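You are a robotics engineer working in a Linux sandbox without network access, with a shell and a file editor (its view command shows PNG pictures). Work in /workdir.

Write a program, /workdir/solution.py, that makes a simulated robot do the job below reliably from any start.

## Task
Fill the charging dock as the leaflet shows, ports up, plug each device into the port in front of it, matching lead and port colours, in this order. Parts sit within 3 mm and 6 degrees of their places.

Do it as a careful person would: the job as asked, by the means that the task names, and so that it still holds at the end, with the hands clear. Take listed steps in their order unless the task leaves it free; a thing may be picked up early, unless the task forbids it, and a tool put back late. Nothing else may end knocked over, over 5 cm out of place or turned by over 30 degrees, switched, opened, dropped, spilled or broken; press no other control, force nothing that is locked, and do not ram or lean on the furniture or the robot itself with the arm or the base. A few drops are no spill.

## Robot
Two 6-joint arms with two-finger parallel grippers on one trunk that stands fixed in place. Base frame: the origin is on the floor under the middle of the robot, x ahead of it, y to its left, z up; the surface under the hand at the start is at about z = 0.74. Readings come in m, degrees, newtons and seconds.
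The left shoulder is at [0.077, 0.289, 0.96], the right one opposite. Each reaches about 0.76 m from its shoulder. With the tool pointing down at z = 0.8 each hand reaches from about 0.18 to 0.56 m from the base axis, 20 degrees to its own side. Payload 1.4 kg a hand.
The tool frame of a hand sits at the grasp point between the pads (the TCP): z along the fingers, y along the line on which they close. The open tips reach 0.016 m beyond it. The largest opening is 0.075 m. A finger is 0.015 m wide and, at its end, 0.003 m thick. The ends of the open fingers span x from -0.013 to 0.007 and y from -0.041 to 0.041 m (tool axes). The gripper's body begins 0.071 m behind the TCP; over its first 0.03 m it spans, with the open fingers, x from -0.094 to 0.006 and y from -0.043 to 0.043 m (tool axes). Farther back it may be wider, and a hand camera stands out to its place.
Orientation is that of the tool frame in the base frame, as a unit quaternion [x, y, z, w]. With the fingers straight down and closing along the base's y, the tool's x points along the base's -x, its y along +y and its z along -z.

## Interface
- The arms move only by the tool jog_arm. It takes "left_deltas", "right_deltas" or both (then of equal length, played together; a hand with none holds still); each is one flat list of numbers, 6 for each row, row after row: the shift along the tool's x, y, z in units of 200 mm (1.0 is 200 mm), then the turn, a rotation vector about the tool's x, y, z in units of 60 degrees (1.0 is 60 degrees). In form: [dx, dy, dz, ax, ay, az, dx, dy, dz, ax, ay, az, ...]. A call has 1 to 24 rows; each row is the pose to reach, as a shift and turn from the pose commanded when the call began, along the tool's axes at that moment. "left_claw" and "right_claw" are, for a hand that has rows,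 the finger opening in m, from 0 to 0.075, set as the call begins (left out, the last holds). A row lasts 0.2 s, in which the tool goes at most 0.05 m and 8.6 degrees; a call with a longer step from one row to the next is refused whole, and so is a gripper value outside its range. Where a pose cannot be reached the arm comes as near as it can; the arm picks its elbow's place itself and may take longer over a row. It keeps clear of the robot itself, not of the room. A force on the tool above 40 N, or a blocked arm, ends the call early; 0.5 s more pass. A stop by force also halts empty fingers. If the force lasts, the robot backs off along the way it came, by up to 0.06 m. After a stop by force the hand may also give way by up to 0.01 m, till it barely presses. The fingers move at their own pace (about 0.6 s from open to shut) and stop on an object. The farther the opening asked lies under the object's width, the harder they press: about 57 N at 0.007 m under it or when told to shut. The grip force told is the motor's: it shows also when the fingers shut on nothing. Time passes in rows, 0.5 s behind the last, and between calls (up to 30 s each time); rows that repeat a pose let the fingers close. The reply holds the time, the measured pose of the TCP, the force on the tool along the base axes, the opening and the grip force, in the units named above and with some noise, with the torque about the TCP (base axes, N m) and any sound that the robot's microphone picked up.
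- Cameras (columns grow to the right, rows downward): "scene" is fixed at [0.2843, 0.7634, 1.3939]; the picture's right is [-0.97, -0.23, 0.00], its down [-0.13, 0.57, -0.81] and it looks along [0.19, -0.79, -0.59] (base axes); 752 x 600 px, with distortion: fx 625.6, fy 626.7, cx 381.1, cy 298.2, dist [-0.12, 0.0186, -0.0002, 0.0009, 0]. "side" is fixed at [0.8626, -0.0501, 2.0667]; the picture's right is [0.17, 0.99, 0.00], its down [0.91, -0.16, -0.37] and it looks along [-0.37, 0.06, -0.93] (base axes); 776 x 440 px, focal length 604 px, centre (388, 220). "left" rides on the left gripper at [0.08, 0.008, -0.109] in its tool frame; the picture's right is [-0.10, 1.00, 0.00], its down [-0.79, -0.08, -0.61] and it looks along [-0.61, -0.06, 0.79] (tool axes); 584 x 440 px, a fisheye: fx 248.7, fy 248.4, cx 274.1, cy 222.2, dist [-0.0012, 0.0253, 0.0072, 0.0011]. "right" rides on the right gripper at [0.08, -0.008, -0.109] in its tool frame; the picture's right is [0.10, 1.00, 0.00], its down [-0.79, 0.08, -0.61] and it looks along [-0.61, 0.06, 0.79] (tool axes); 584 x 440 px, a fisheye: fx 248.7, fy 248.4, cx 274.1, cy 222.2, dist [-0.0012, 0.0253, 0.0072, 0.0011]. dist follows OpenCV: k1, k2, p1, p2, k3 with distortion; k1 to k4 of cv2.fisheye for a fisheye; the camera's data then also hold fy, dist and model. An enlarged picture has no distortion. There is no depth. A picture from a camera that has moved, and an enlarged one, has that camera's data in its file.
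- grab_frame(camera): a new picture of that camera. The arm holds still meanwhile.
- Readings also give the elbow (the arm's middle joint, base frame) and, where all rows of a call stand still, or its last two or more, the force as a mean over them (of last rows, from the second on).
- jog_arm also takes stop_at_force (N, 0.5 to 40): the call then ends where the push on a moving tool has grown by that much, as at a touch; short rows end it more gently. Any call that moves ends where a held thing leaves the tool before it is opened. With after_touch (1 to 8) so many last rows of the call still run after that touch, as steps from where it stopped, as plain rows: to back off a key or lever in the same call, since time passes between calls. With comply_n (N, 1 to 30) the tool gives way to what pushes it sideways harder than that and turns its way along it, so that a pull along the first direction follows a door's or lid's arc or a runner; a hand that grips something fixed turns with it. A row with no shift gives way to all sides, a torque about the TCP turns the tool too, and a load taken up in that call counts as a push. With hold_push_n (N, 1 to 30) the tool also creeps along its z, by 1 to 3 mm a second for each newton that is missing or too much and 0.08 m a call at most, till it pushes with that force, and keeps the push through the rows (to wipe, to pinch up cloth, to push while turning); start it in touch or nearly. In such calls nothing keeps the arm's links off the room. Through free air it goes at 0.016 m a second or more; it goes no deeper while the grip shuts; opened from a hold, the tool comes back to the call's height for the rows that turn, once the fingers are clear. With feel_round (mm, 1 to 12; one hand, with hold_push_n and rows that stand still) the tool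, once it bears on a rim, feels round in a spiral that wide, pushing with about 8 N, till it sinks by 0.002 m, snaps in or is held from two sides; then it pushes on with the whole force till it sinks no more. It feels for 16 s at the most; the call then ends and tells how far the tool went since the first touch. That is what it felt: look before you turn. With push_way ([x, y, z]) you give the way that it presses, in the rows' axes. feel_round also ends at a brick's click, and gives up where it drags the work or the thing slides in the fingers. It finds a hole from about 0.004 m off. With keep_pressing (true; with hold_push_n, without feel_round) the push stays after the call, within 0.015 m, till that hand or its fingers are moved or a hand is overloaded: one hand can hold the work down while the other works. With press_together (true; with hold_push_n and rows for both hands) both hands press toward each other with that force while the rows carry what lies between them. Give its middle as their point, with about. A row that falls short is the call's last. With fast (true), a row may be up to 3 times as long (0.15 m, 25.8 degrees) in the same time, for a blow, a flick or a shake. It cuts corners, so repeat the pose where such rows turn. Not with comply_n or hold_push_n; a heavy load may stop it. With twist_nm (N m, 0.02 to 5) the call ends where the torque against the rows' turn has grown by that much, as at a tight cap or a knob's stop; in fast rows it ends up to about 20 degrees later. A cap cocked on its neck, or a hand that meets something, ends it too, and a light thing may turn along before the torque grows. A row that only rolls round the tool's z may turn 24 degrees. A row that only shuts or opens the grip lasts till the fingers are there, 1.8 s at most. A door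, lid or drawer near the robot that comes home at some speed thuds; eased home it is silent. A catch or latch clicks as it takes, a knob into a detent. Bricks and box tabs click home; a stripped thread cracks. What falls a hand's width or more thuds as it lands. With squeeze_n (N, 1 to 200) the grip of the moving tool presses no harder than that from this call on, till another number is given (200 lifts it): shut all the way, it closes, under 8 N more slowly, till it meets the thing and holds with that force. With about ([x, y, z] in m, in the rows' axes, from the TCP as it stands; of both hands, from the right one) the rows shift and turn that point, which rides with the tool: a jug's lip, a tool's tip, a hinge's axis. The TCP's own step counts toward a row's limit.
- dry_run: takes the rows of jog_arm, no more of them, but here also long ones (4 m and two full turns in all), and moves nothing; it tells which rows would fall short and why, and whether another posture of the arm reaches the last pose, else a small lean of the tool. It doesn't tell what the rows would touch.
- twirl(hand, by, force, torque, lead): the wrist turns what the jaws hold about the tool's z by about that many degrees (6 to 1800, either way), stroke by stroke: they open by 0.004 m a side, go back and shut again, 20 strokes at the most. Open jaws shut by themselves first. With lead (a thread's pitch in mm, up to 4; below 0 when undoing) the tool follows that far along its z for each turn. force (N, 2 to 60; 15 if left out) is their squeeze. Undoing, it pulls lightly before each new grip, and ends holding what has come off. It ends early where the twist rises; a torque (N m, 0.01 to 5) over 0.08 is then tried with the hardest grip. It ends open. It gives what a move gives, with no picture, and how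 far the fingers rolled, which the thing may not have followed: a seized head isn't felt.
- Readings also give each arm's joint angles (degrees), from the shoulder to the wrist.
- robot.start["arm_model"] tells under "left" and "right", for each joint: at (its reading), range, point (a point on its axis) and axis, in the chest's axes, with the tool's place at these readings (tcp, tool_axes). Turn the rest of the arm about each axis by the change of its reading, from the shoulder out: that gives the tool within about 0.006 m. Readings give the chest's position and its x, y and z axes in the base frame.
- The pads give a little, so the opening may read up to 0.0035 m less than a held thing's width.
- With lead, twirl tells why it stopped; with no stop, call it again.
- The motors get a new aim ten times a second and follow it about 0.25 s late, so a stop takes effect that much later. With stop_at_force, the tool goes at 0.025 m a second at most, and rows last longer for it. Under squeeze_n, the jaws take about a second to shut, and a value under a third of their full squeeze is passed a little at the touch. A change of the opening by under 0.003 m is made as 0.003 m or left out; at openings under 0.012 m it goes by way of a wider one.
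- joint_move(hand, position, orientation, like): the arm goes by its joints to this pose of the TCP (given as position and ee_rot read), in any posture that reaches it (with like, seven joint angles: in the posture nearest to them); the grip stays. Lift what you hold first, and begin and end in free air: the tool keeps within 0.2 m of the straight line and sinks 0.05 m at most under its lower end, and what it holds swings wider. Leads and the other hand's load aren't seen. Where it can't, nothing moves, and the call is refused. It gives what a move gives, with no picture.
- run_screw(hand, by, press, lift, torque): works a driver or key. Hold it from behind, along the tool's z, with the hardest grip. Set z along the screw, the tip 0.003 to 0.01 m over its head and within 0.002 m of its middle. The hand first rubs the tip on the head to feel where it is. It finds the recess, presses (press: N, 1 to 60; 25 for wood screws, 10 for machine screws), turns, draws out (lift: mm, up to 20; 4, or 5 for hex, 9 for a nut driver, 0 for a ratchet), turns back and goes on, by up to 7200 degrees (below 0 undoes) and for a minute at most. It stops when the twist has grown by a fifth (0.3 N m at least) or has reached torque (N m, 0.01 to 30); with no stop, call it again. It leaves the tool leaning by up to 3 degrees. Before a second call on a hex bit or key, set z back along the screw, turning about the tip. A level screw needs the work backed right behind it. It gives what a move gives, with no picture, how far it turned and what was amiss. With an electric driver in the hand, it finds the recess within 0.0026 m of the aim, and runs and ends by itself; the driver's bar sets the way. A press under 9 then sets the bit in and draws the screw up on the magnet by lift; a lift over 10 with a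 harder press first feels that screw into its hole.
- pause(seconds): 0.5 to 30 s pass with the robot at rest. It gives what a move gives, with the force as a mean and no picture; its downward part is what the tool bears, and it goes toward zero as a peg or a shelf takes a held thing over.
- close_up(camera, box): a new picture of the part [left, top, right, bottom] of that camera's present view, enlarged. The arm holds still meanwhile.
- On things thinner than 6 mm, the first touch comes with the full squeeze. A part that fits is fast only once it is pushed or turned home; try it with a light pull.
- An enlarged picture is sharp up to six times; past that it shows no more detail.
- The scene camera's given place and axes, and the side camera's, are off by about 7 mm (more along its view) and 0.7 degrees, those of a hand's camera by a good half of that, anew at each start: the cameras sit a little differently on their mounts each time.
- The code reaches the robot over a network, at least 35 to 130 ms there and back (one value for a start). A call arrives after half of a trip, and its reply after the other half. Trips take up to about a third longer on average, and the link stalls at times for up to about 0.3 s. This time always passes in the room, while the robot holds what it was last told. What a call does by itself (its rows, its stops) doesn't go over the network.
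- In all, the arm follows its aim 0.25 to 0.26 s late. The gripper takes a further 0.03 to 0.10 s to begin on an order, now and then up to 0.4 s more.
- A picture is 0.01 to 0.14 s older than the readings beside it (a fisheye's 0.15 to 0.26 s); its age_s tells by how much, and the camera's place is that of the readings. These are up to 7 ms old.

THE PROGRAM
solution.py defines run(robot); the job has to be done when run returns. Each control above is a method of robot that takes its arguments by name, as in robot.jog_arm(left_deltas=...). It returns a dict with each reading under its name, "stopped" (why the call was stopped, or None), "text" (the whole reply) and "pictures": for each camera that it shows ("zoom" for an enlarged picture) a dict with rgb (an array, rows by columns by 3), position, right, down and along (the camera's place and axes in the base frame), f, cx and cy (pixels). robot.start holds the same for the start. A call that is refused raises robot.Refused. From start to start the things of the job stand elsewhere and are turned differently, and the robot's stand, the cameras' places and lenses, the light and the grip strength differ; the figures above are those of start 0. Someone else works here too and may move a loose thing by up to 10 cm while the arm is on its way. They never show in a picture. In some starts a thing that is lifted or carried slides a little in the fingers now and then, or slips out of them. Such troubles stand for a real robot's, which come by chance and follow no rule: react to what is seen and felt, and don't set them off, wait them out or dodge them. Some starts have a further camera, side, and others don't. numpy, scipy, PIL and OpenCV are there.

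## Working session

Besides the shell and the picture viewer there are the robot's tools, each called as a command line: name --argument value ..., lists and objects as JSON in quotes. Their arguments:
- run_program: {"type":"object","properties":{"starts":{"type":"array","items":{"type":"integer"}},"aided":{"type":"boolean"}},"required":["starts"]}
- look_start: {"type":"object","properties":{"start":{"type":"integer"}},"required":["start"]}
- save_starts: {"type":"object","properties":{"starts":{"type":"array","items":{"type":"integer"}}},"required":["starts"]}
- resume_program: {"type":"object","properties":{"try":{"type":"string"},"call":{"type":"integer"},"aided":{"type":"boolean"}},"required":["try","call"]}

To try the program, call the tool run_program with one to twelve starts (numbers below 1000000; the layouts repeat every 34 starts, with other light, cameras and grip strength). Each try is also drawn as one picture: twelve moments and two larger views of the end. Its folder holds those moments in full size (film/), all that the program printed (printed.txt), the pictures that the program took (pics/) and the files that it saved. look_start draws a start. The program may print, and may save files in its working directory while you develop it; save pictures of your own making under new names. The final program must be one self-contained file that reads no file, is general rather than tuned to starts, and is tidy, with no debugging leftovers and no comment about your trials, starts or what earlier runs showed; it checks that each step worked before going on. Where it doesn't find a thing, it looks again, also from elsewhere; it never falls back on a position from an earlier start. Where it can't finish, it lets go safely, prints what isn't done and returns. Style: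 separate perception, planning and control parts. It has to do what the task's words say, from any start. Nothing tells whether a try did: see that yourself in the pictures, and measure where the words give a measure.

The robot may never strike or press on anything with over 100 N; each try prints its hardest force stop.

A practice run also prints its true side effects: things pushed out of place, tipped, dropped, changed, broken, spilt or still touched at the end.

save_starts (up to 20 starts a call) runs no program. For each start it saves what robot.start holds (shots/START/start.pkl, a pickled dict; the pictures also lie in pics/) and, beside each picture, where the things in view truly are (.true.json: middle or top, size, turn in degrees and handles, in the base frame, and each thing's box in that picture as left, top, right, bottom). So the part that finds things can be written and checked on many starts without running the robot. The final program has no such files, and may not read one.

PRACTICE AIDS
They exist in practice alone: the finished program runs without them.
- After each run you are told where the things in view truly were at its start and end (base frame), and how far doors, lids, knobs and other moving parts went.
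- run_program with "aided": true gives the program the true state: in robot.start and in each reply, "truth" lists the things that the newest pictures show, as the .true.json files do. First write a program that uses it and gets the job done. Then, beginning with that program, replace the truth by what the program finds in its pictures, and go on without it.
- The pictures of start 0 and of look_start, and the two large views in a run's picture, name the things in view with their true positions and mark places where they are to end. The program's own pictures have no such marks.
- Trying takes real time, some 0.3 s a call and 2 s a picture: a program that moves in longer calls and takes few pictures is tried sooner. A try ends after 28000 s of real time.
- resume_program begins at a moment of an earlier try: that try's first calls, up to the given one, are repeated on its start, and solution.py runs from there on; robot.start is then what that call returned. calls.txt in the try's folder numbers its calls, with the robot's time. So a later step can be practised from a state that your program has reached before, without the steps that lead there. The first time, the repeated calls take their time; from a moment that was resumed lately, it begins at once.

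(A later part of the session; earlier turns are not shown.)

```bash
cd /workdir && ls && wc -l src/*.py && cat exp/log.py && cat build.py ed.py res.py
```

```text
an1.py
an10.py
an11.py
an12.py
an13.py
an14.py
an15.py
an16.py
an17.py
an18.py
an19.py
an2.py
an20.py
an21.py
an22.py
an23.py
an24.py
an25.py
an26.py
an27.py
an28.py
an29.py
an3.py
an30.py
an31.py
an32.py
an33.py
an34.py
an35.py
an4.py
an5.py
an6.py
an7.py
an8.py
an9.py
build.py
cal.pkl
cal2.pkl
cam.py
docks.pkl
e1.py
ed.py
exp
fits.py
lib.py
lib_old.py
mont.py
pics
replay.py
res.py
rp.py
runs
shots
sm.py
snaps
solution.py
src
src_ctx6
src_old
start0
tr.py
   173 src/00_head.py
   135 src/10_parts.py
   297 src/20_view.py
    55 src/30_dock.py
    15 src/32_fingers.py
   134 src/34_search.py
    65 src/36_fit.py
    58 src/38_leads.py
   204 src/40_scene.py
    80 src/50_kin.py
    88 src/52_calib.py
   129 src/54_plan.py
   123 src/56_grip.py
    94 src/58_places.py
   149 src/70_arm.py
   357 src/72_eyes.py
   255 src/80_hands.py
   213 src/90_job.py
  2624 total
import pickle as _pk, io as _io, zlib as _zl, base64 as _b64
def _shapes(g): return {s.name:s for s in (g['DIVIDER'],g['RACK'],*g['DEVICES'],*g['WIDE_PLUGS'],*g['NARROW_PLUGS'])}
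def dump_job(job,g):
    class P(_pk.Pickler):
        def persistent_id(s,o):
            n=type(o).__name__
            if n=='_Rec': return ('robot',)
            if n=='Shape': return ('shape',o.name)
            if isinstance(o,type) and g.get(o.__name__) is o: return ('class',o.__name__)
            if o is job.scene.cells: return ('cells',)
            if n=='ndarray' and o.ndim==3 and o.size>300000: return ('zeros',o.shape,o.dtype.str)
            if n=='Generator': return ('rng',)
    f=_io.BytesIO(); P(f,2).dump(job); return _b64.b85encode(_zl.compress(f.getvalue(),9)).decode()
def load_job(text,robot,g):
    class Un(_pk.Unpickler):
        def persistent_load(s,p):
            if p[0]=='robot': return robot
            if p[0]=='shape': return _shapes(g)[p[1]]
            if p[0]=='class': return g[p[1]]
            if p[0]=='cells': return g['Scene']().cells
            if p[0]=='rng': return np.random.default_rng(1)
            return np.zeros(p[1],p[2])
    return Un(_io.BytesIO(_zl.decompress(_b64.b85decode(text)))).load()
import pickle as _pk, builtins as _b, io as _io, traceback as _tb, time as _tm
class _Rec:
    def __init__(s, robot):
        s._r=robot; s.start=robot.start; s.Refused=robot.Refused; s.log=[('start',{},s._strip(robot.start))]
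    def _strip(s,r):
        d={k:v for k,v in r.items() if k!='pictures'}
        d['pictures']={k:{a:b for a,b in v.items() if a!='rgb'} for k,v in r.get('pictures',{}).items()}
        return d
    def __getattr__(s,name):
        if name.startswith('_'): raise AttributeError(name)
        f=getattr(s._r,name)
        def call(**kw):
            if _tm.time()-_T0>_LIMIT: raise KeyboardInterrupt
            try: r=f(**kw)
            except s.Refused as e:
                s.log.append((name,kw,{'refused':str(e)})); raise
            s.log.append((name,kw,s._strip(r))); return r
        return call
_run=run
_out=_io.StringIO()
_rec=None
def print(*a,**k):
    _b.print(f'[{len(_rec.log)-1 if _rec else 0}]',*a,**k,file=_out)
NOTES=[]
_VIEWS={}
_vinit=View.__init__
def _vi(self,picture,table=None):
    _vinit(self,picture,table); self.call=len(_rec.log)-1
    if self.call:
        for k,v in _VIEWS.items():
            if not isinstance(v,tuple) and k<self.call-60: _VIEWS[k]=_vpack(v)
        _VIEWS[self.call]=self
def _vpack(v): return (v.frame,v.table,[(s.corners,s.normals,s.offsets) for s in v.blockers])
View.__init__=_vi
_SNAPS={}
def SNAP(job): _SNAPS[len(_rec.log)-1]=dump_job(job,globals())
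def _snapped(f):
    def g(self,*a,**k):
        if _rec and len(_rec.log)-1 not in _SNAPS: SNAP(self)
        return f(self,*a,**k)
    return g
for _n in ('advance','connect','set_off','rearrange'):
    if hasattr(Job,_n): setattr(Job,_n,_snapped(getattr(Job,_n)))
U=np.r_[[1000]*3,[57.3]*3]
_T0=_tm.time(); _LIMIT=840
_work=Job.work
def _w(self):
    try: _work(self)
    except Setback: raise
    except Exception:
        _tb.print_exc(file=_out); raise Setback('BUG')
Job.work=_w
def run(robot):
    global _rec
    np.set_printoptions(linewidth=200,suppress=True,precision=2)
    _rec=_Rec(robot); t0=_tm.time()
    try: _run(_rec)
    except BaseException:
        _tb.print_exc(limit=-3,file=_out)
    finally:
        print('real',int(_tm.time()-t0),'cpu',int(_tm.process_time()))
        _pk.dump((_rec.log,NOTES,{k:v if isinstance(v,tuple) else _vpack(v) for k,v in _VIEWS.items()}),open('log.pkl','wb'))
        _pk.dump(_SNAPS,open('snaps.pkl','wb'))
        open('out.txt','w').write(_out.getvalue())
        _b.print(_out.getvalue()[-250:])
import glob,sys
src=''.join(open(f).read() for f in sorted(glob.glob('/workdir/src/*.py')))
open('/workdir/lib.py','w').write(src.rstrip('\n')+'\n')
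extra=''.join('\n\n'+open(f).read() for f in sys.argv[1:])
open('/workdir/solution.py','w').write(src.rstrip('\n')+'\n'+extra)
def sub(f,a,b,n=1):
    f='/workdir/src/'+f+'.py'; s=open(f).read(); assert s.count(a)>=1,(f,a); assert n!=1 or s.count(a)==1,('many',f,a); open(f,'w').write(s.replace(a,b))
def cut(f,a,b,new):
    """replace from the start of a up to (not including) b; b=None means to the end"""
    f='/workdir/src/'+f+'.py'; s=open(f).read(); assert s.count(a)==1,(f,a,s.count(a)); i=s.index(a); j=len(s) if b is None else s.index(b,i+1); open(f,'w').write(s[:i]+new+s[j:])
def add(f,new): open('/workdir/src/'+f+'.py','a').write(new)
"""res.py RUN INDEX [script]: builds solution.py to go on from the last snapshot at or before my log index; prints the call to resume at."""
import sys,glob,pickle,os,re
run,idx=sys.argv[1],int(sys.argv[2]); d=glob.glob(f'/workdir/runs/{run}')[0]
sn=pickle.load(open(d+'/snaps.pkl','rb')); k=max(c for c in sn if c<=idx)
m=re.search(r'^_BASE=(\d+)',open(d+'/solution.py').read(),re.M); base=int(m[1]) if m else 0
script=open(sys.argv[3]).read() if len(sys.argv)>3 else 'def go(job,robot): job.do()\n'
open('/workdir/exp/_resume.py','w').write(open('/workdir/exp/snap.py').read()+f'\n_BASE={base+k}\n_STATE={sn[k]!r}\n'+script+'''
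def run(robot):
    job=load_job(_STATE,robot,globals())
    for a in job.arms:
        if not isinstance(a.load,Load): a.load=Load(a.load)
    if job.scene.bare.shape!=job.scene.cells.shape[:2]: job.scene.bare=np.zeros(job.scene.cells.shape[:2],bool)
    go(job,robot)
''')
os.system('python3 /workdir/build.py /workdir/exp/_resume.py /workdir/exp/log.py'); print(os.path.basename(d),'index',k,'call',base+k, 'snaps',sorted(sn))
```

```bash
cd /workdir && cat src/70_arm.py src/80_hands.py
```

```text
# ======================================================================
# Control: one arm
# ======================================================================

ROW_UNITS = np.r_[[0.2] * 3, [np.radians(60)] * 3]


class Arm:
    """Moves one arm to true poses and takes pictures with its camera.

    `offset` is what the calibration was last seen to miss; it fades as the hand goes elsewhere.
    """

    MOST_TRIM = spreads(5, 1.5)

    def __init__(self, robot, name, chain):
        self.robot, self.name, self.chain = robot, name, chain
        self.lens = View(robot.start["pictures"][name])
        self.calibration = Calibration(chain, inverse(chain.tool) @ self.lens.told)
        self.planner = Planner(chain, self.calibration)
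        self.table = self.lens.table
        self.take(robot.start)
        self.command = self.reading
        self.load = NO_LOAD
        self.offset, self.trim = np.zeros(6), np.zeros(6)

    def take(self, reply):
        rotation = Rotation.from_quat(reply[f"{self.name}_ee_rot"]).as_matrix()
        self.reading = pose(reply[f"{self.name}_position"], rotation)
        self.opening = float(np.clip(reply[f"{self.name}_width"], 0, WIDE_OPEN))
        self.force = np.array(reply[f"{self.name}_ft_force"])

    @property
    def tool(self):
        """Where the tool truly is."""
        return nudged(self.calibration.true_tool(self.reading), self.offset)

    @property
    def aim(self):
        """Where the tool would be if nothing held it back."""
        return nudged(self.calibration.true_tool(self.command), self.offset)

    def solids(self):
        """The arm as it stands, for telling what it hides."""
        joints = self.calibration.bent(self.calibration.posture(self.reading))[0]
        bones = [joints[0], *joints[1:4], (self.tool @ self.chain.crossing)[:3]]
        rods = [Solid.rod(start, end, 0.1) for start, end in zip(bones, bones[1:])]
        return rods + [solid.placed(self.tool) for solid in [*gripper_solids(self.opening), *WRIST_SOLIDS]]

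    def play(self, tools, rest=1, claw=None, **options):
        """Runs through true poses, one a row. Tells whether it got to the end; a hard knock is a setback."""
        tools = np.concatenate([tools] + [tools[-1:]] * rest) @ inverse(nudged(np.eye(4), self.offset))
        readings = self.calibration.reading_for(tools)
        if claw is not None:
            options[f"{self.name}_claw"] = float(np.clip(claw, 0, WIDE_OPEN))
        for rows in np.array_split(readings, -(-len(readings) // 24)):
            deltas = (gap(self.command, rows) / ROW_UNITS).ravel().tolist()
            try:
                reply = self.robot.jog_arm(**{f"{self.name}_deltas": deltas}, **options)
            except self.robot.Refused as refusal:
                raise Setback(f"the {self.name} arm refused a move: {refusal}") from None
            self.take(reply)
            self.command = rows[-1]
            if reply["stopped"] or "out of reach" in reply["text"]:
                self.command = self.reading
                if reply["stopped"] and "as much as was asked" in reply["stopped"]:
                    return False
                raise Setback(f"the {self.name} arm was stopped: {reply['stopped'] or 'out of reach'}")
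        return True

    def slide(self, tool, step=12 * MM, **options):
        """Goes straight to a pose."""
        return self.play(line(self.aim, tool, step), **options)

    def travel(self, tool, solids, pace=1.0):
        """Goes to a pose by a free way."""
        corners = self.planner.route(self.aim, tool, solids, self.opening, self.load)
        legs = [self.planner.sweep(a, b, pace * 42 * MM, pace * 7.5) for a, b in zip(corners, corners[1:])]
        rows = np.concatenate([np.concatenate([leg, leg[-1:]]) for leg in legs])
        distances, angles = apart(self.aim, rows)
        offsets = np.minimum.accumulate(np.exp(-(distances / 0.12) ** 2 - (angles / 45) ** 2))[:, None] * self.offset
        self.offset, self.trim = offsets[-1], np.zeros(6)
        self.play(nudged(rows, self.offset - offsets))
        distance, angle = apart(self.command, self.reading)
        if distance > 4 * MM or angle > 0.8:
            self.command = self.reading
            self.slide(tool)

    def settle(self, tool, swing_degrees=1.0):
        """Goes to a pose close by, rocks the joints' friction off there and makes up for any sag."""
        rocking = ((-1) ** np.arange(9) * np.linspace(1, 0, 9))[:, None] * spreads(0, swing_degrees)
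        for _ in range(2):
            self.play(np.concatenate([line(self.aim, tool, 6 * MM), nudged(tool, rocking)]), rest=0)
            lag = gap(self.command, self.reading)
            if np.all(np.abs(lag) < spreads(1.5, 0.5)):
                return
            trim = np.clip(self.trim + 0.8 * lag, -self.MOST_TRIM, self.MOST_TRIM)
            self.command, self.trim = nudged(self.command, trim - self.trim), trim

    def set_fingers(self, opening, **options):
        self.play(self.aim[None], rest=3, claw=opening, **options)

    def reopen(self, opening, solids):
        """Changes the opening of empty fingers, first rising till they have the room."""
        if abs(opening - self.opening) > 3 * MM:
            tools = shifted(self.aim, lattice((0, -0.03), [0], (0, 0.025, 0.05, 0.09)))
            room = np.min([self.planner.clearance(tools, solids, width) for width in np.linspace(self.opening, opening, 7)], 0)
            best = np.where(self.planner.slack(tools) > 2, np.minimum(room, 7 * MM), -1).argmax()
            if best:
                self.travel(tools[best], solids)
            self.set_fingers(opening)

    def rise(self, solids):
        """Goes up, and a little back if it must, till the hand is well clear."""
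        tools = shifted(self.aim, lattice((0, -0.03), [0], np.arange(0, 0.17, 0.02)))
        room = np.minimum(self.planner.clearance(tools, solids, self.opening, self.load), Planner.MARGIN)
        best = np.where(self.planner.slack(tools) > 2, room, -1).argmax()
        if best:
            self.slide(tools[best], 20 * MM)

    def posed(self, picture):
        view = View(picture, self.table)
        self.reading = view.told @ inverse(self.calibration.nominal_mount)
        view.frame = self.tool @ self.calibration.mount
        view.blockers = [solid.placed(self.tool) for solid in gripper_solids(self.opening)]
        return view

    def trust(self, view):
        """Takes the hand's pose from a view of its camera that has been set right."""
        self.offset = gap(self.calibration.true_tool(self.reading), view.frame @ inverse(self.calibration.mount))
        view.blockers = [solid.placed(self.tool) for solid in gripper_solids(self.opening)]

    def glance(self):
        """A wide picture."""
        return self.posed(self.robot.grab_frame(camera=self.name)["pictures"][self.name])

    def look(self, points, margin=6):
        """A close picture of some points, as far as the camera covers them."""
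        self.lens.frame = self.tool @ self.calibration.mount
        box = self.lens.box_around(points, margin)
        return self.posed(self.robot.close_up(camera=self.name, box=box)["pictures"]["zoom"])

    def lens_at(self, tool):
        """The wide camera as it would be at a pose, for telling what it would see."""
        self.lens.frame = tool @ self.calibration.mount
        self.lens.blockers = [solid.placed(tool) for solid in gripper_solids(self.opening)]
        return self.lens


# ======================================================================
# Control: picking up and putting in
# ======================================================================

TAPS = np.vstack([np.zeros(3), turn(Z, np.array([180, 60, 300, 0, 120, 240])) @ X])


@dataclass
class Hold:
    arm: Arm
    part: Part
    grip: Grip
    setbacks: int = 0

    @property
    def frame(self):
        """Where the part is."""
        return self.arm.tool @ inverse(self.grip.tool)


class Hands:
    """Moves one part at a time, and checks each step by sight and by the arm's readings."""

    def __init__(self, scene, eyes):
        self.scene, self.eyes, self.hold = scene, eyes, None

    def seize(self, arm, part, grip, play):
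        """Closes the fingers on a part. Tells False if a close look shows that it needs another grip."""
        self.eyes.call(arm)
        above = lambda height: shifted(part.grip_frame @ grip.tool, height * way_out(part.frame, part.grip_frame @ grip.tool))
        arm.reopen(grip.opening(play), self.scene.obstacles())
        arm.travel(above(STAND_OFF), self.scene.obstacles())
        planned = part.grip_frame
        seen = self.eyes.measure(arm, part)
        if not seen:
            self.eyes.insist(part)
        distance, angle = apart(planned, part.grip_frame)
        if distance > 8 * MM or angle > 8:
            return False
        if not seen:
            self.eyes.call(arm)
            arm.travel(above(STAND_OFF), self.scene.obstacles())
            self.eyes.measure(arm, part)
        arm.slide(above(26 * MM))
        arm.settle(above(0 if part.standing else 4 * MM), 0.6)
        if not part.standing:
            arm.slide(above(-3 * MM), 2.5 * MM)
        grip = grip.closed_at(inverse(part.grip_frame) @ arm.tool)
        arm.set_fingers(0.0)
        print("  gripped", arm.opening * 1000, grip.width * 1000, arm.force)
        if part.is_loose_plug:
            grip = min(grip, grip.rolled(part.shape), key=lambda option: abs(arm.opening - option.width))
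        if abs(arm.opening - grip.width) > 3.7 * MM:
            self.release(arm, grip.opening(play), part.frame)
            raise Setback(f"the fingers missed the {part.shape.name}")
        self.hold = Hold(arm, part, grip)
        arm.load = Load(apply(inverse(grip.tool), part.shape.skin()))
        return True

    def lift(self):
        arm, part = self.hold.arm, self.hold.part
        if part.shape.is_plug:
            lead = self.scene.lead_of(part)
            lead.stir()
            lead.handled, arm.load.tether, arm.load.leash = True, lead.tether(part), LEAD_LENGTH - 0.08
        rise, part.frame, part.place = part.depth + 25 * MM, None, None
        arm.slide(shifted(arm.aim, rise * Z), 5 * MM)
        self.check_hold()

    def check_hold(self):
        hold = self.hold
        if hold.arm.opening < hold.grip.width - 3.7 * MM:
            hold.arm.load, self.hold = NO_LOAD, None
            raise Setback(f"the {hold.part.shape.name} slipped out")

    def take_stock(self):
        """After a surprise: forgets a part that is no longer in the fingers."""
        if self.hold is not None:
            self.hold.setbacks += 1
            self.hold.arm.set_fingers(0.0)
            with contextlib.suppress(Setback):
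                self.check_hold()

    def release(self, arm, opening, frame):
        """Opens the fingers and backs them off a part."""
        arm.set_fingers(opening)
        arm.load, self.hold = NO_LOAD, None
        arm.slide(shifted(arm.aim, STAND_OFF * way_out(frame, arm.aim)), 7 * MM)

    def align(self, place, mouth):
        """Brings the held part, by sight, to just above the mouth of its place."""
        hold, above = self.hold, shifted(mouth, 5 * MM * Z)
        for look in range(4):
            self.check_hold()
            self.eyes.gauge(hold, place)
            print("  align", gap(above, hold.frame) * U)
            if look and np.all(np.abs(gap(above, hold.frame)) < spreads([2, 2, 3], 1.0)):
                return
            hold.arm.settle(above @ hold.grip.tool)

    def slide_rate(self, frame):
        """How far the held part slides sideways on a level for each metre that the arm is told to go below it."""
        give = self.hold.arm.chain.give(frame @ self.hold.grip.tool, frame[:3, 3], Z)
        return 0.75 * give[:3] / give[2] - 0.75 * Z

    def tap_in(self, mouth, scatter):
        """Dips the held part into the mouth of its place, each time a little elsewhere, till it goes in."""
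        hold = self.hold
        for aside in TAPS * scatter:
            hold.arm.play(shifted(mouth @ hold.grip.tool, aside + np.c_[[4, 3, 2, 1, 0, -1, -2, -3.5, -5, -7]] * MM * Z))
            print("  tap", aside[:2] * 1000, gap(mouth, hold.frame) * U, hold.arm.force)
            if (hold.frame - mouth)[2, 3] < -3.7 * MM:
                return True
        return False

    def set_down(self, frame):
        """Lowers the held part till it bears, then takes the push off. Tells whether it got all the way down."""
        hold, arm = self.hold, self.hold.arm
        home = frame @ hold.grip.tool
        arm.play(np.concatenate([line(arm.aim, home, 2.5 * MM), shifted(home, -np.c_[[2, 4, 5]] * MM * (Z + self.slide_rate(frame)))]))
        print("  down", gap(frame, hold.frame) * U, arm.force)
        height = (hold.frame - frame)[2, 3]
        arm.slide(shifted(home, max(height - MM, -3 * MM) * Z))
        return height < 3.5 * MM

    def bearing(self, frame, newtons):
        """The aims at which the held part stays at a pose and pushes down with each of some forces."""
        hold = self.hold
        give = np.c_[newtons] * hold.arm.chain.give(frame @ hold.grip.tool, frame[:3, 3], Z)
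        return pose(frame[:3, 3] - give[:, :3], spin(-give[:, 3:]) @ frame[:3, :3]) @ hold.grip.tool

    def press_home(self, place, frame):
        """Presses the held plug down, harder each time, as long as it is partly in. Tells whether it stays in its port."""
        hold, arm = self.hold, self.hold.arm
        for limit in (30, 34, 36):
            pushed = 3
            for newtons in (10, 16, 21, *range(24, 41, 3)):
                arm.play(self.bearing(frame, np.linspace(pushed, newtons, 4)), rest=0)
                pushed = newtons
                print("  press", newtons, gap(frame, hold.frame) * U, arm.force)
                if np.linalg.norm(arm.force) > limit:
                    break
            arm.play(self.bearing(frame, np.linspace(pushed, 1, 8)))
            self.eyes.gauge(hold, place)
            print("  down", gap(frame, hold.frame) * U, arm.force)
            error = gap(frame, hold.frame)
            if error[2] > place.depth - 1.5 * MM or np.abs(error[:2]).max() > 4 * MM:
                return False
            if error[2] < 0.8 * MM:
                break
        return True

    def push_on(self):
        """Presses home a plug that was left partly in its port."""
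        plug = self.hold.part
        place, frames = plug.place, plug.place.frame @ HALF_TURNS
        frame = frames[apart(plug.frame, frames)[1].argmin()]
        plug.frame = plug.place = None
        if self.press_home(place, frame):
            self.leave(place, frame)

    def dip(self, place, mouth):
        """Lets the held plug bear lightly on its port. Tells whether it is seen to enter."""
        hold = self.hold
        hold.arm.play(np.concatenate([shifted(mouth @ hold.grip.tool, np.c_[[4, 3, 2, 1, 0, -1, -2]] * MM * Z),
                                      self.bearing(shifted(mouth, -2 * MM * Z), [1.5, 3, 4.5])]))
        self.eyes.gauge(hold, place)
        error = gap(mouth, hold.frame)
        print("  dip", error * U, hold.arm.force)
        return error[2] < -MM and np.abs(error[:2]).max() < 2.5 * MM

    def carry(self, mouth):
        """Takes the held part to above a pose."""
        hold, arm = self.hold, self.hold.arm
        obstacles = self.scene.obstacles(hold.part)
        above = shifted(mouth @ hold.grip.tool, np.c_[[20, 35, 50, 65]] * MM * Z)
        room = arm.planner.clearance(above, obstacles, arm.opening, arm.load)
        room = np.where(arm.planner.slack(above) > 2, np.minimum(room, Planner.MARGIN), -1)
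        arm.travel(above[room.argmax()], obstacles, pace=0.7)
        self.check_hold()

    def put(self, place, frame):
        hold, arm = self.hold, self.hold.arm
        mouth = frame @ pose(place.depth * Z)
        self.carry(mouth)
        for attempt, aside in enumerate(TAPS):
            self.check_hold()
            arm.slide(shifted(mouth @ hold.grip.tool, 11 * MM * Z), 5 * MM)
            self.align(place, mouth)
            if hold.part.shape.is_plug:
                if (self.dip(place, shifted(mouth, 0.6 * MM * aside)) or attempt % 3 == 2) and self.press_home(place, frame):
                    break
            elif (not place.depth or self.tap_in(mouth, (0.8 + 0.2 * attempt) * MM)) and self.set_down(frame):
                break
        else:
            arm.slide(shifted(mouth @ hold.grip.tool, 20 * MM * Z), 5 * MM)
            raise Setback(f"the {hold.part.shape.name} does not go in")
        self.leave(place, frame)

    def leave(self, place, frame):
        """Lets go of the held part in its place, and looks whether it stays there."""
        hold = self.hold
        hold.part.frame, hold.part.place = frame, place
        self.release(hold.arm, hold.grip.opening(RELEASE_PLAY), frame)
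        if not self.eyes.measure(hold.arm, hold.part, 2.0):
            self.eyes.insist(hold.part)
        if hold.part.sits_in(self.scene.pockets):
            hold.part.frame = frame

    def lay_aside(self, frame):
        """Sets the held part on the table by feel. Where it comes to rest has to be seen anew."""
        hold = self.hold
        self.carry(frame)
        hold.arm.slide(shifted(frame @ hold.grip.tool, -4 * MM * Z), 4 * MM)
        self.release(hold.arm, hold.grip.opening(RELEASE_PLAY), frame)

    def touch_down(self, arm, tool, opening):
        """Sets the fingertips on the table."""
        self.eyes.call(arm)
        arm.reopen(opening, self.scene.obstacles())
        arm.travel(shifted(tool, STAND_OFF * Z), self.scene.obstacles())
        arm.settle(shifted(tool, 9 * MM * Z), 0.6)
        arm.slide(shifted(tool, -5 * MM * Z), 3 * MM)
        print("  touch", (arm.tool - tool)[:3, 3] * 1000, arm.force)

    def rake(self, arm, lead, stroke):
        """Draws a cord closer with the shut fingers."""
        self.touch_down(arm, stroke[0], 0.0)
        lead.stir()
        arm.play(shifted(stroke, -5 * MM * Z))
        arm.slide(shifted(stroke[-1], STAND_OFF * Z))

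    def tug(self, arm, lead, pinch, lifted, load, laying):
        """Lifts a lead by its cord and lays it down elsewhere."""
        self.touch_down(arm, pinch, PINCH_OPENING)
        lead.stir()
        lead.tugs += 1
        arm.set_fingers(0.0)
        print("  pinched", arm.opening * 1000)
        try:
            arm.slide(shifted(pinch, 0.02 * Z), 5 * MM)
            print("  lifted", arm.opening * 1000)
            if arm.opening < 0.8 * MM:
                raise Setback(f"the fingers missed the {lead.colour} lead")
            arm.load, lead.handled = load, True
            arm.slide(lifted)
            arm.travel(laying[0], self.scene.obstacles(), pace=0.5)
            arm.play(np.concatenate([laying[[0] * 6], laying]))
            print("  laid", arm.opening * 1000)
        finally:
            arm.load = NO_LOAD
            arm.set_fingers(PINCH_OPENING)
            arm.slide(shifted(arm.aim, STAND_OFF * Z))
```

```bash
cd /workdir && cat src/90_job.py
```

```text
# ======================================================================
# The job
# ======================================================================

class Job:
    PATIENCE = 3

    def __init__(self, robot):
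        self.arms = [Arm(robot, name, chain) for name, chain in chains_of(robot.start).items()]
        self.scene = Scene()
        self.eyes = Eyes(robot, self.arms, self.scene)
        self.hands = Hands(self.scene, self.eyes)

    @property
    def planners(self):
        return [arm.planner for arm in self.arms]

    def prepare(self):
        if self.scene.dock is None:
            for arm in self.arms:
                self.eyes.park(arm)
            self.eyes.find_dock()
            for camera in self.eyes.fixed:
                camera.register(self.scene.dock)
        for arm in self.arms:
            if len(arm.calibration.sightings) < 6:
                self.eyes.calibrate(arm)
        if not self.scene.surveyed and self.hands.hold is None:
            self.eyes.survey()

    def cheapest(self, parts, goals, choose, good_enough, without=(), extra=[]):
        """The best choice for any of some parts, by way of more and more stopovers till one is good enough."""
        for relays, limit in ((0, good_enough), (1, 50), (3, 50)):
            best = min(((*choose(Itinerary(part, goals, stopovers(self.scene, part, goals) if relays else [], relays, self.planners,
                                           self.scene.solids(part, *without) + extra)), part) for part in parts), key=lambda choice: choice[0])
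            if best[0] < limit:
                break
        return best

    def make_room(self, parts, goal, waiting):
        """Moves a device that keeps the arms from some parts or from their goal."""
        scene, points = self.scene, [goal.frame[:3, 3]] + [part.middle for part in parts]
        loose = [device for device in scene.devices if device.place not in scene.pockets and device not in parts + waiting]
        loose.sort(key=lambda device: np.linalg.norm(device.middle - points, axis=1).min())
        for count, device in enumerate(loose, 1):
            if np.isfinite(self.cheapest(parts, [goal], Itinerary.best_grip, 50, loose[:count])[0]):
                print("ROOM", device.shape.name)
                for_good = device.depth or not scene.empty(scene.slots)
                places = [scene.pockets[scene.devices.index(device)]] if for_good else aside_places(scene, device, points)
                return self.deliver([device], places, parts + waiting)
        raise Setback(f"no way for the {parts[0].shape.name}")

    def set_off(self, goals):
        """Puts the held part into a goal, or into the best place on the way there."""
        hold = self.hands.hold
        choose = lambda itinerary: itinerary.best_place(self.arms.index(hold.arm), hold.grip)
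        cost, place, frame, _ = self.cheapest([hold.part], goals, choose, 9 if hold.part.shape.is_plug else 6)
        print("PUT", round(cost, 1), place in goals, frame[:3, 3] * 1000)
        if np.isinf(cost):
            raise Setback(f"no place for the {hold.part.shape.name}")
        if hold.part.shape.is_plug and not place.depth:
            self.hands.lay_aside(frame)
        else:
            self.hands.put(place, frame)

    def give_up_hold(self):
        """Sets the held part down on the table as it is."""
        hold = self.hands.hold
        part, hand = hold.part, self.arms.index(hold.arm)
        near = self.scene.lead_of(part).waiting_spot if part.shape.is_plug else hold.frame[:3, 3]
        stances = [*LYING, hold.frame[:3, :3]] if part.shape.is_plug else [hold.frame[:3, :3]]
        places = table_places(part, stances, spots_near(self.scene, part, near[:2], 20), np.arange(0, 180, 30.0))
        cost, _, frame = Itinerary(part, places, [], 0, self.planners, self.scene.solids(part)).best_place(hand, hold.grip)
        print("ASIDE", part.shape.name, round(cost, 1), frame[:3, 3] * 1000)
        if np.isinf(cost):
            raise Setback(f"no place for the {part.shape.name}")
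        self.hands.lay_aside(frame)

    def advance(self, parts, goals):
        """Takes one of some parts a step on its way to one of some places. Tells whether there is a way."""
        if self.hands.hold is None:
            cost, hand, grip, play, part = self.cheapest(parts, goals, Itinerary.best_grip, 11)
            if np.isinf(cost):
                return False
            print("PICK", part.shape.name, round(cost, 1), self.arms[hand].name, Rotation.from_matrix((part.grip_frame @ grip.tool)[:3, :3] @ DOWN).as_euler("ZYX", True), play)
            if not self.hands.seize(self.arms[hand], part, grip, play):
                return True
            if part.shape.is_plug and part.place in goals:
                self.hands.push_on()
                return True
            self.hands.lift()
        self.set_off(goals if self.hands.hold.part in parts else [])
        return True

    def deliver(self, parts, goals, waiting=[]):
        """Brings one of some parts into one of some places."""
        for _ in range(10):
            if any(part.sits_in(goals) for part in parts):
                return
            if not self.advance(parts, goals):
                self.make_room(parts, goals[0], waiting)
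        raise Setback(f"the {parts[0].shape.name} does not get to its place")

    def fetch_early(self):
        """Brings closer any device that the dividers would cut off."""
        scene = self.scene
        fence = [DIVIDER.solid(slot.frame) for slot in scene.slots]
        for device, pocket in zip(scene.devices, scene.pockets):
            if not device.depth and np.isinf(self.cheapest([device], [pocket], Itinerary.best_grip, 50, scene.devices, fence)[0]):
                print("EARLY", device.shape.name)
                self.deliver([device], aside_places(scene, device, [scene.dock[:3, 3], scene.rack.middle]))

    def fill_dock(self):
        scene = self.scene
        if not scene.within(scene.slots):
            self.fetch_early()
        for index in reversed(range(len(scene.slots))):
            self.deliver([part for part in scene.dividers if part.place not in scene.slots[index + 1:]], [scene.slots[index]])
        for pocket, device in zip(scene.pockets[::-1], scene.devices[::-1]):
            self.deliver([device], [pocket])

    def is_handy(self, lead):
        """Whether a lead's next plug can go in from where it lies, and leave the other one where it can be reached."""
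        plug, goal = lead.open_ends[0]
        if plug.frame is None:
            return False
        cost = self.cheapest([plug], [goal], Itinerary.best_grip, 50)[0]
        print("HANDY", lead.colour, round(cost, 1), lead.tugs)
        if len(lead.loose_plugs) < 2 or lead.tugs >= 3:
            return cost < 50
        return cost < 50 and lead.narrow.frame is not None and np.linalg.norm(lead.narrow.middle - lead.waiting_spot) < 0.085

    def rearrange(self, lead):
        """Lays a lead down before the dock, or at least draws it closer. Tells whether there was a way to."""
        points, yaws = self.eyes.find_cord(lead)
        for arm in self.arms[::-1] if len(points) else ():
            for tug in tugs(self.scene, lead, arm.planner, points, yaws):
                print("TUG", len(points), tug[0][:3, 3] * 1000, Rotation.from_matrix(tug[0][:3, :3] @ DOWN).as_euler("ZYX", True), tug[2].hanging)
                self.hands.tug(arm, lead, *tug)
                return True
            for stroke in rakes(self.scene, lead, arm.planner, points, yaws):
                print("RAKE", len(points), stroke[0][:3, 3] * 1000, Rotation.from_matrix(stroke[0][:3, :3] @ DOWN).as_euler("ZYX", True))
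                self.hands.rake(arm, lead, stroke)
                return True
        print("NOTUG", len(points))
        return False

    def connect(self, lead):
        """Puts a lead's wide plug into the dock and its narrow one into the device."""
        for _ in range(14):
            if not lead.open_ends:
                return
            plug, goal = lead.open_ends[0]
            if self.hands.hold is None and plug.is_loose_plug:
                if plug.frame is None:
                    self.eyes.find_plugs(lead)
                if not self.is_handy(lead) and self.rearrange(lead):
                    continue
                if plug.frame is None:
                    raise Setback(f"the {plug.shape.name} is nowhere to be seen")
            if not self.advance([plug], [goal]):
                raise Setback(f"no way for the {plug.shape.name}")
        raise Setback(f"the {lead.colour} lead does not get to its place")

    def recover(self):
        """Takes stock after a setback."""
        scene, hands = self.scene, self.hands
        hands.take_stock()
        if hands.hold is not None and hands.hold.setbacks >= 2:
            self.give_up_hold()
        for lead in scene.leads:
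            lead.stir()
        scene.surveyed = hands.hold is not None or all(part.shape.is_plug for part in scene.loose_ends())

    def work(self):
        self.prepare()
        self.fill_dock()
        for lead in sorted(self.scene.leads, key=lambda lead: lead.attempts // 2):
            lead.attempts += 1
            self.connect(lead)
        self.eyes.inspect()

    def do(self):
        """Works till the job is done, or till setback follows setback without any headway."""
        fewest, patience = np.inf, self.PATIENCE
        while patience and self.scene.loose_ends():
            try:
                self.work()
            except Setback as setback:
                print("SETBACK", setback)
                with contextlib.suppress(Setback):
                    self.recover()
            left = len(self.scene.loose_ends())
            fewest, patience = min(left, fewest), self.PATIENCE if left < fewest else patience - 1
        self.finish()
        SNAP(self)

    def finish(self):
        """Lets go of anything held, takes the hands away and tells what is not done."""
        if self.hands.hold is not None:
            with contextlib.suppress(Setback):
                self.give_up_hold()
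        for arm in self.arms:
            with contextlib.suppress(Setback):
                self.eyes.park(arm)
        left = [part.shape.name for part in self.scene.loose_ends()]
        print("Not in place: " + ", ".join(left) if left else "The dock is filled and every device is plugged in.")


def run(robot):
    Job(robot).do()
```

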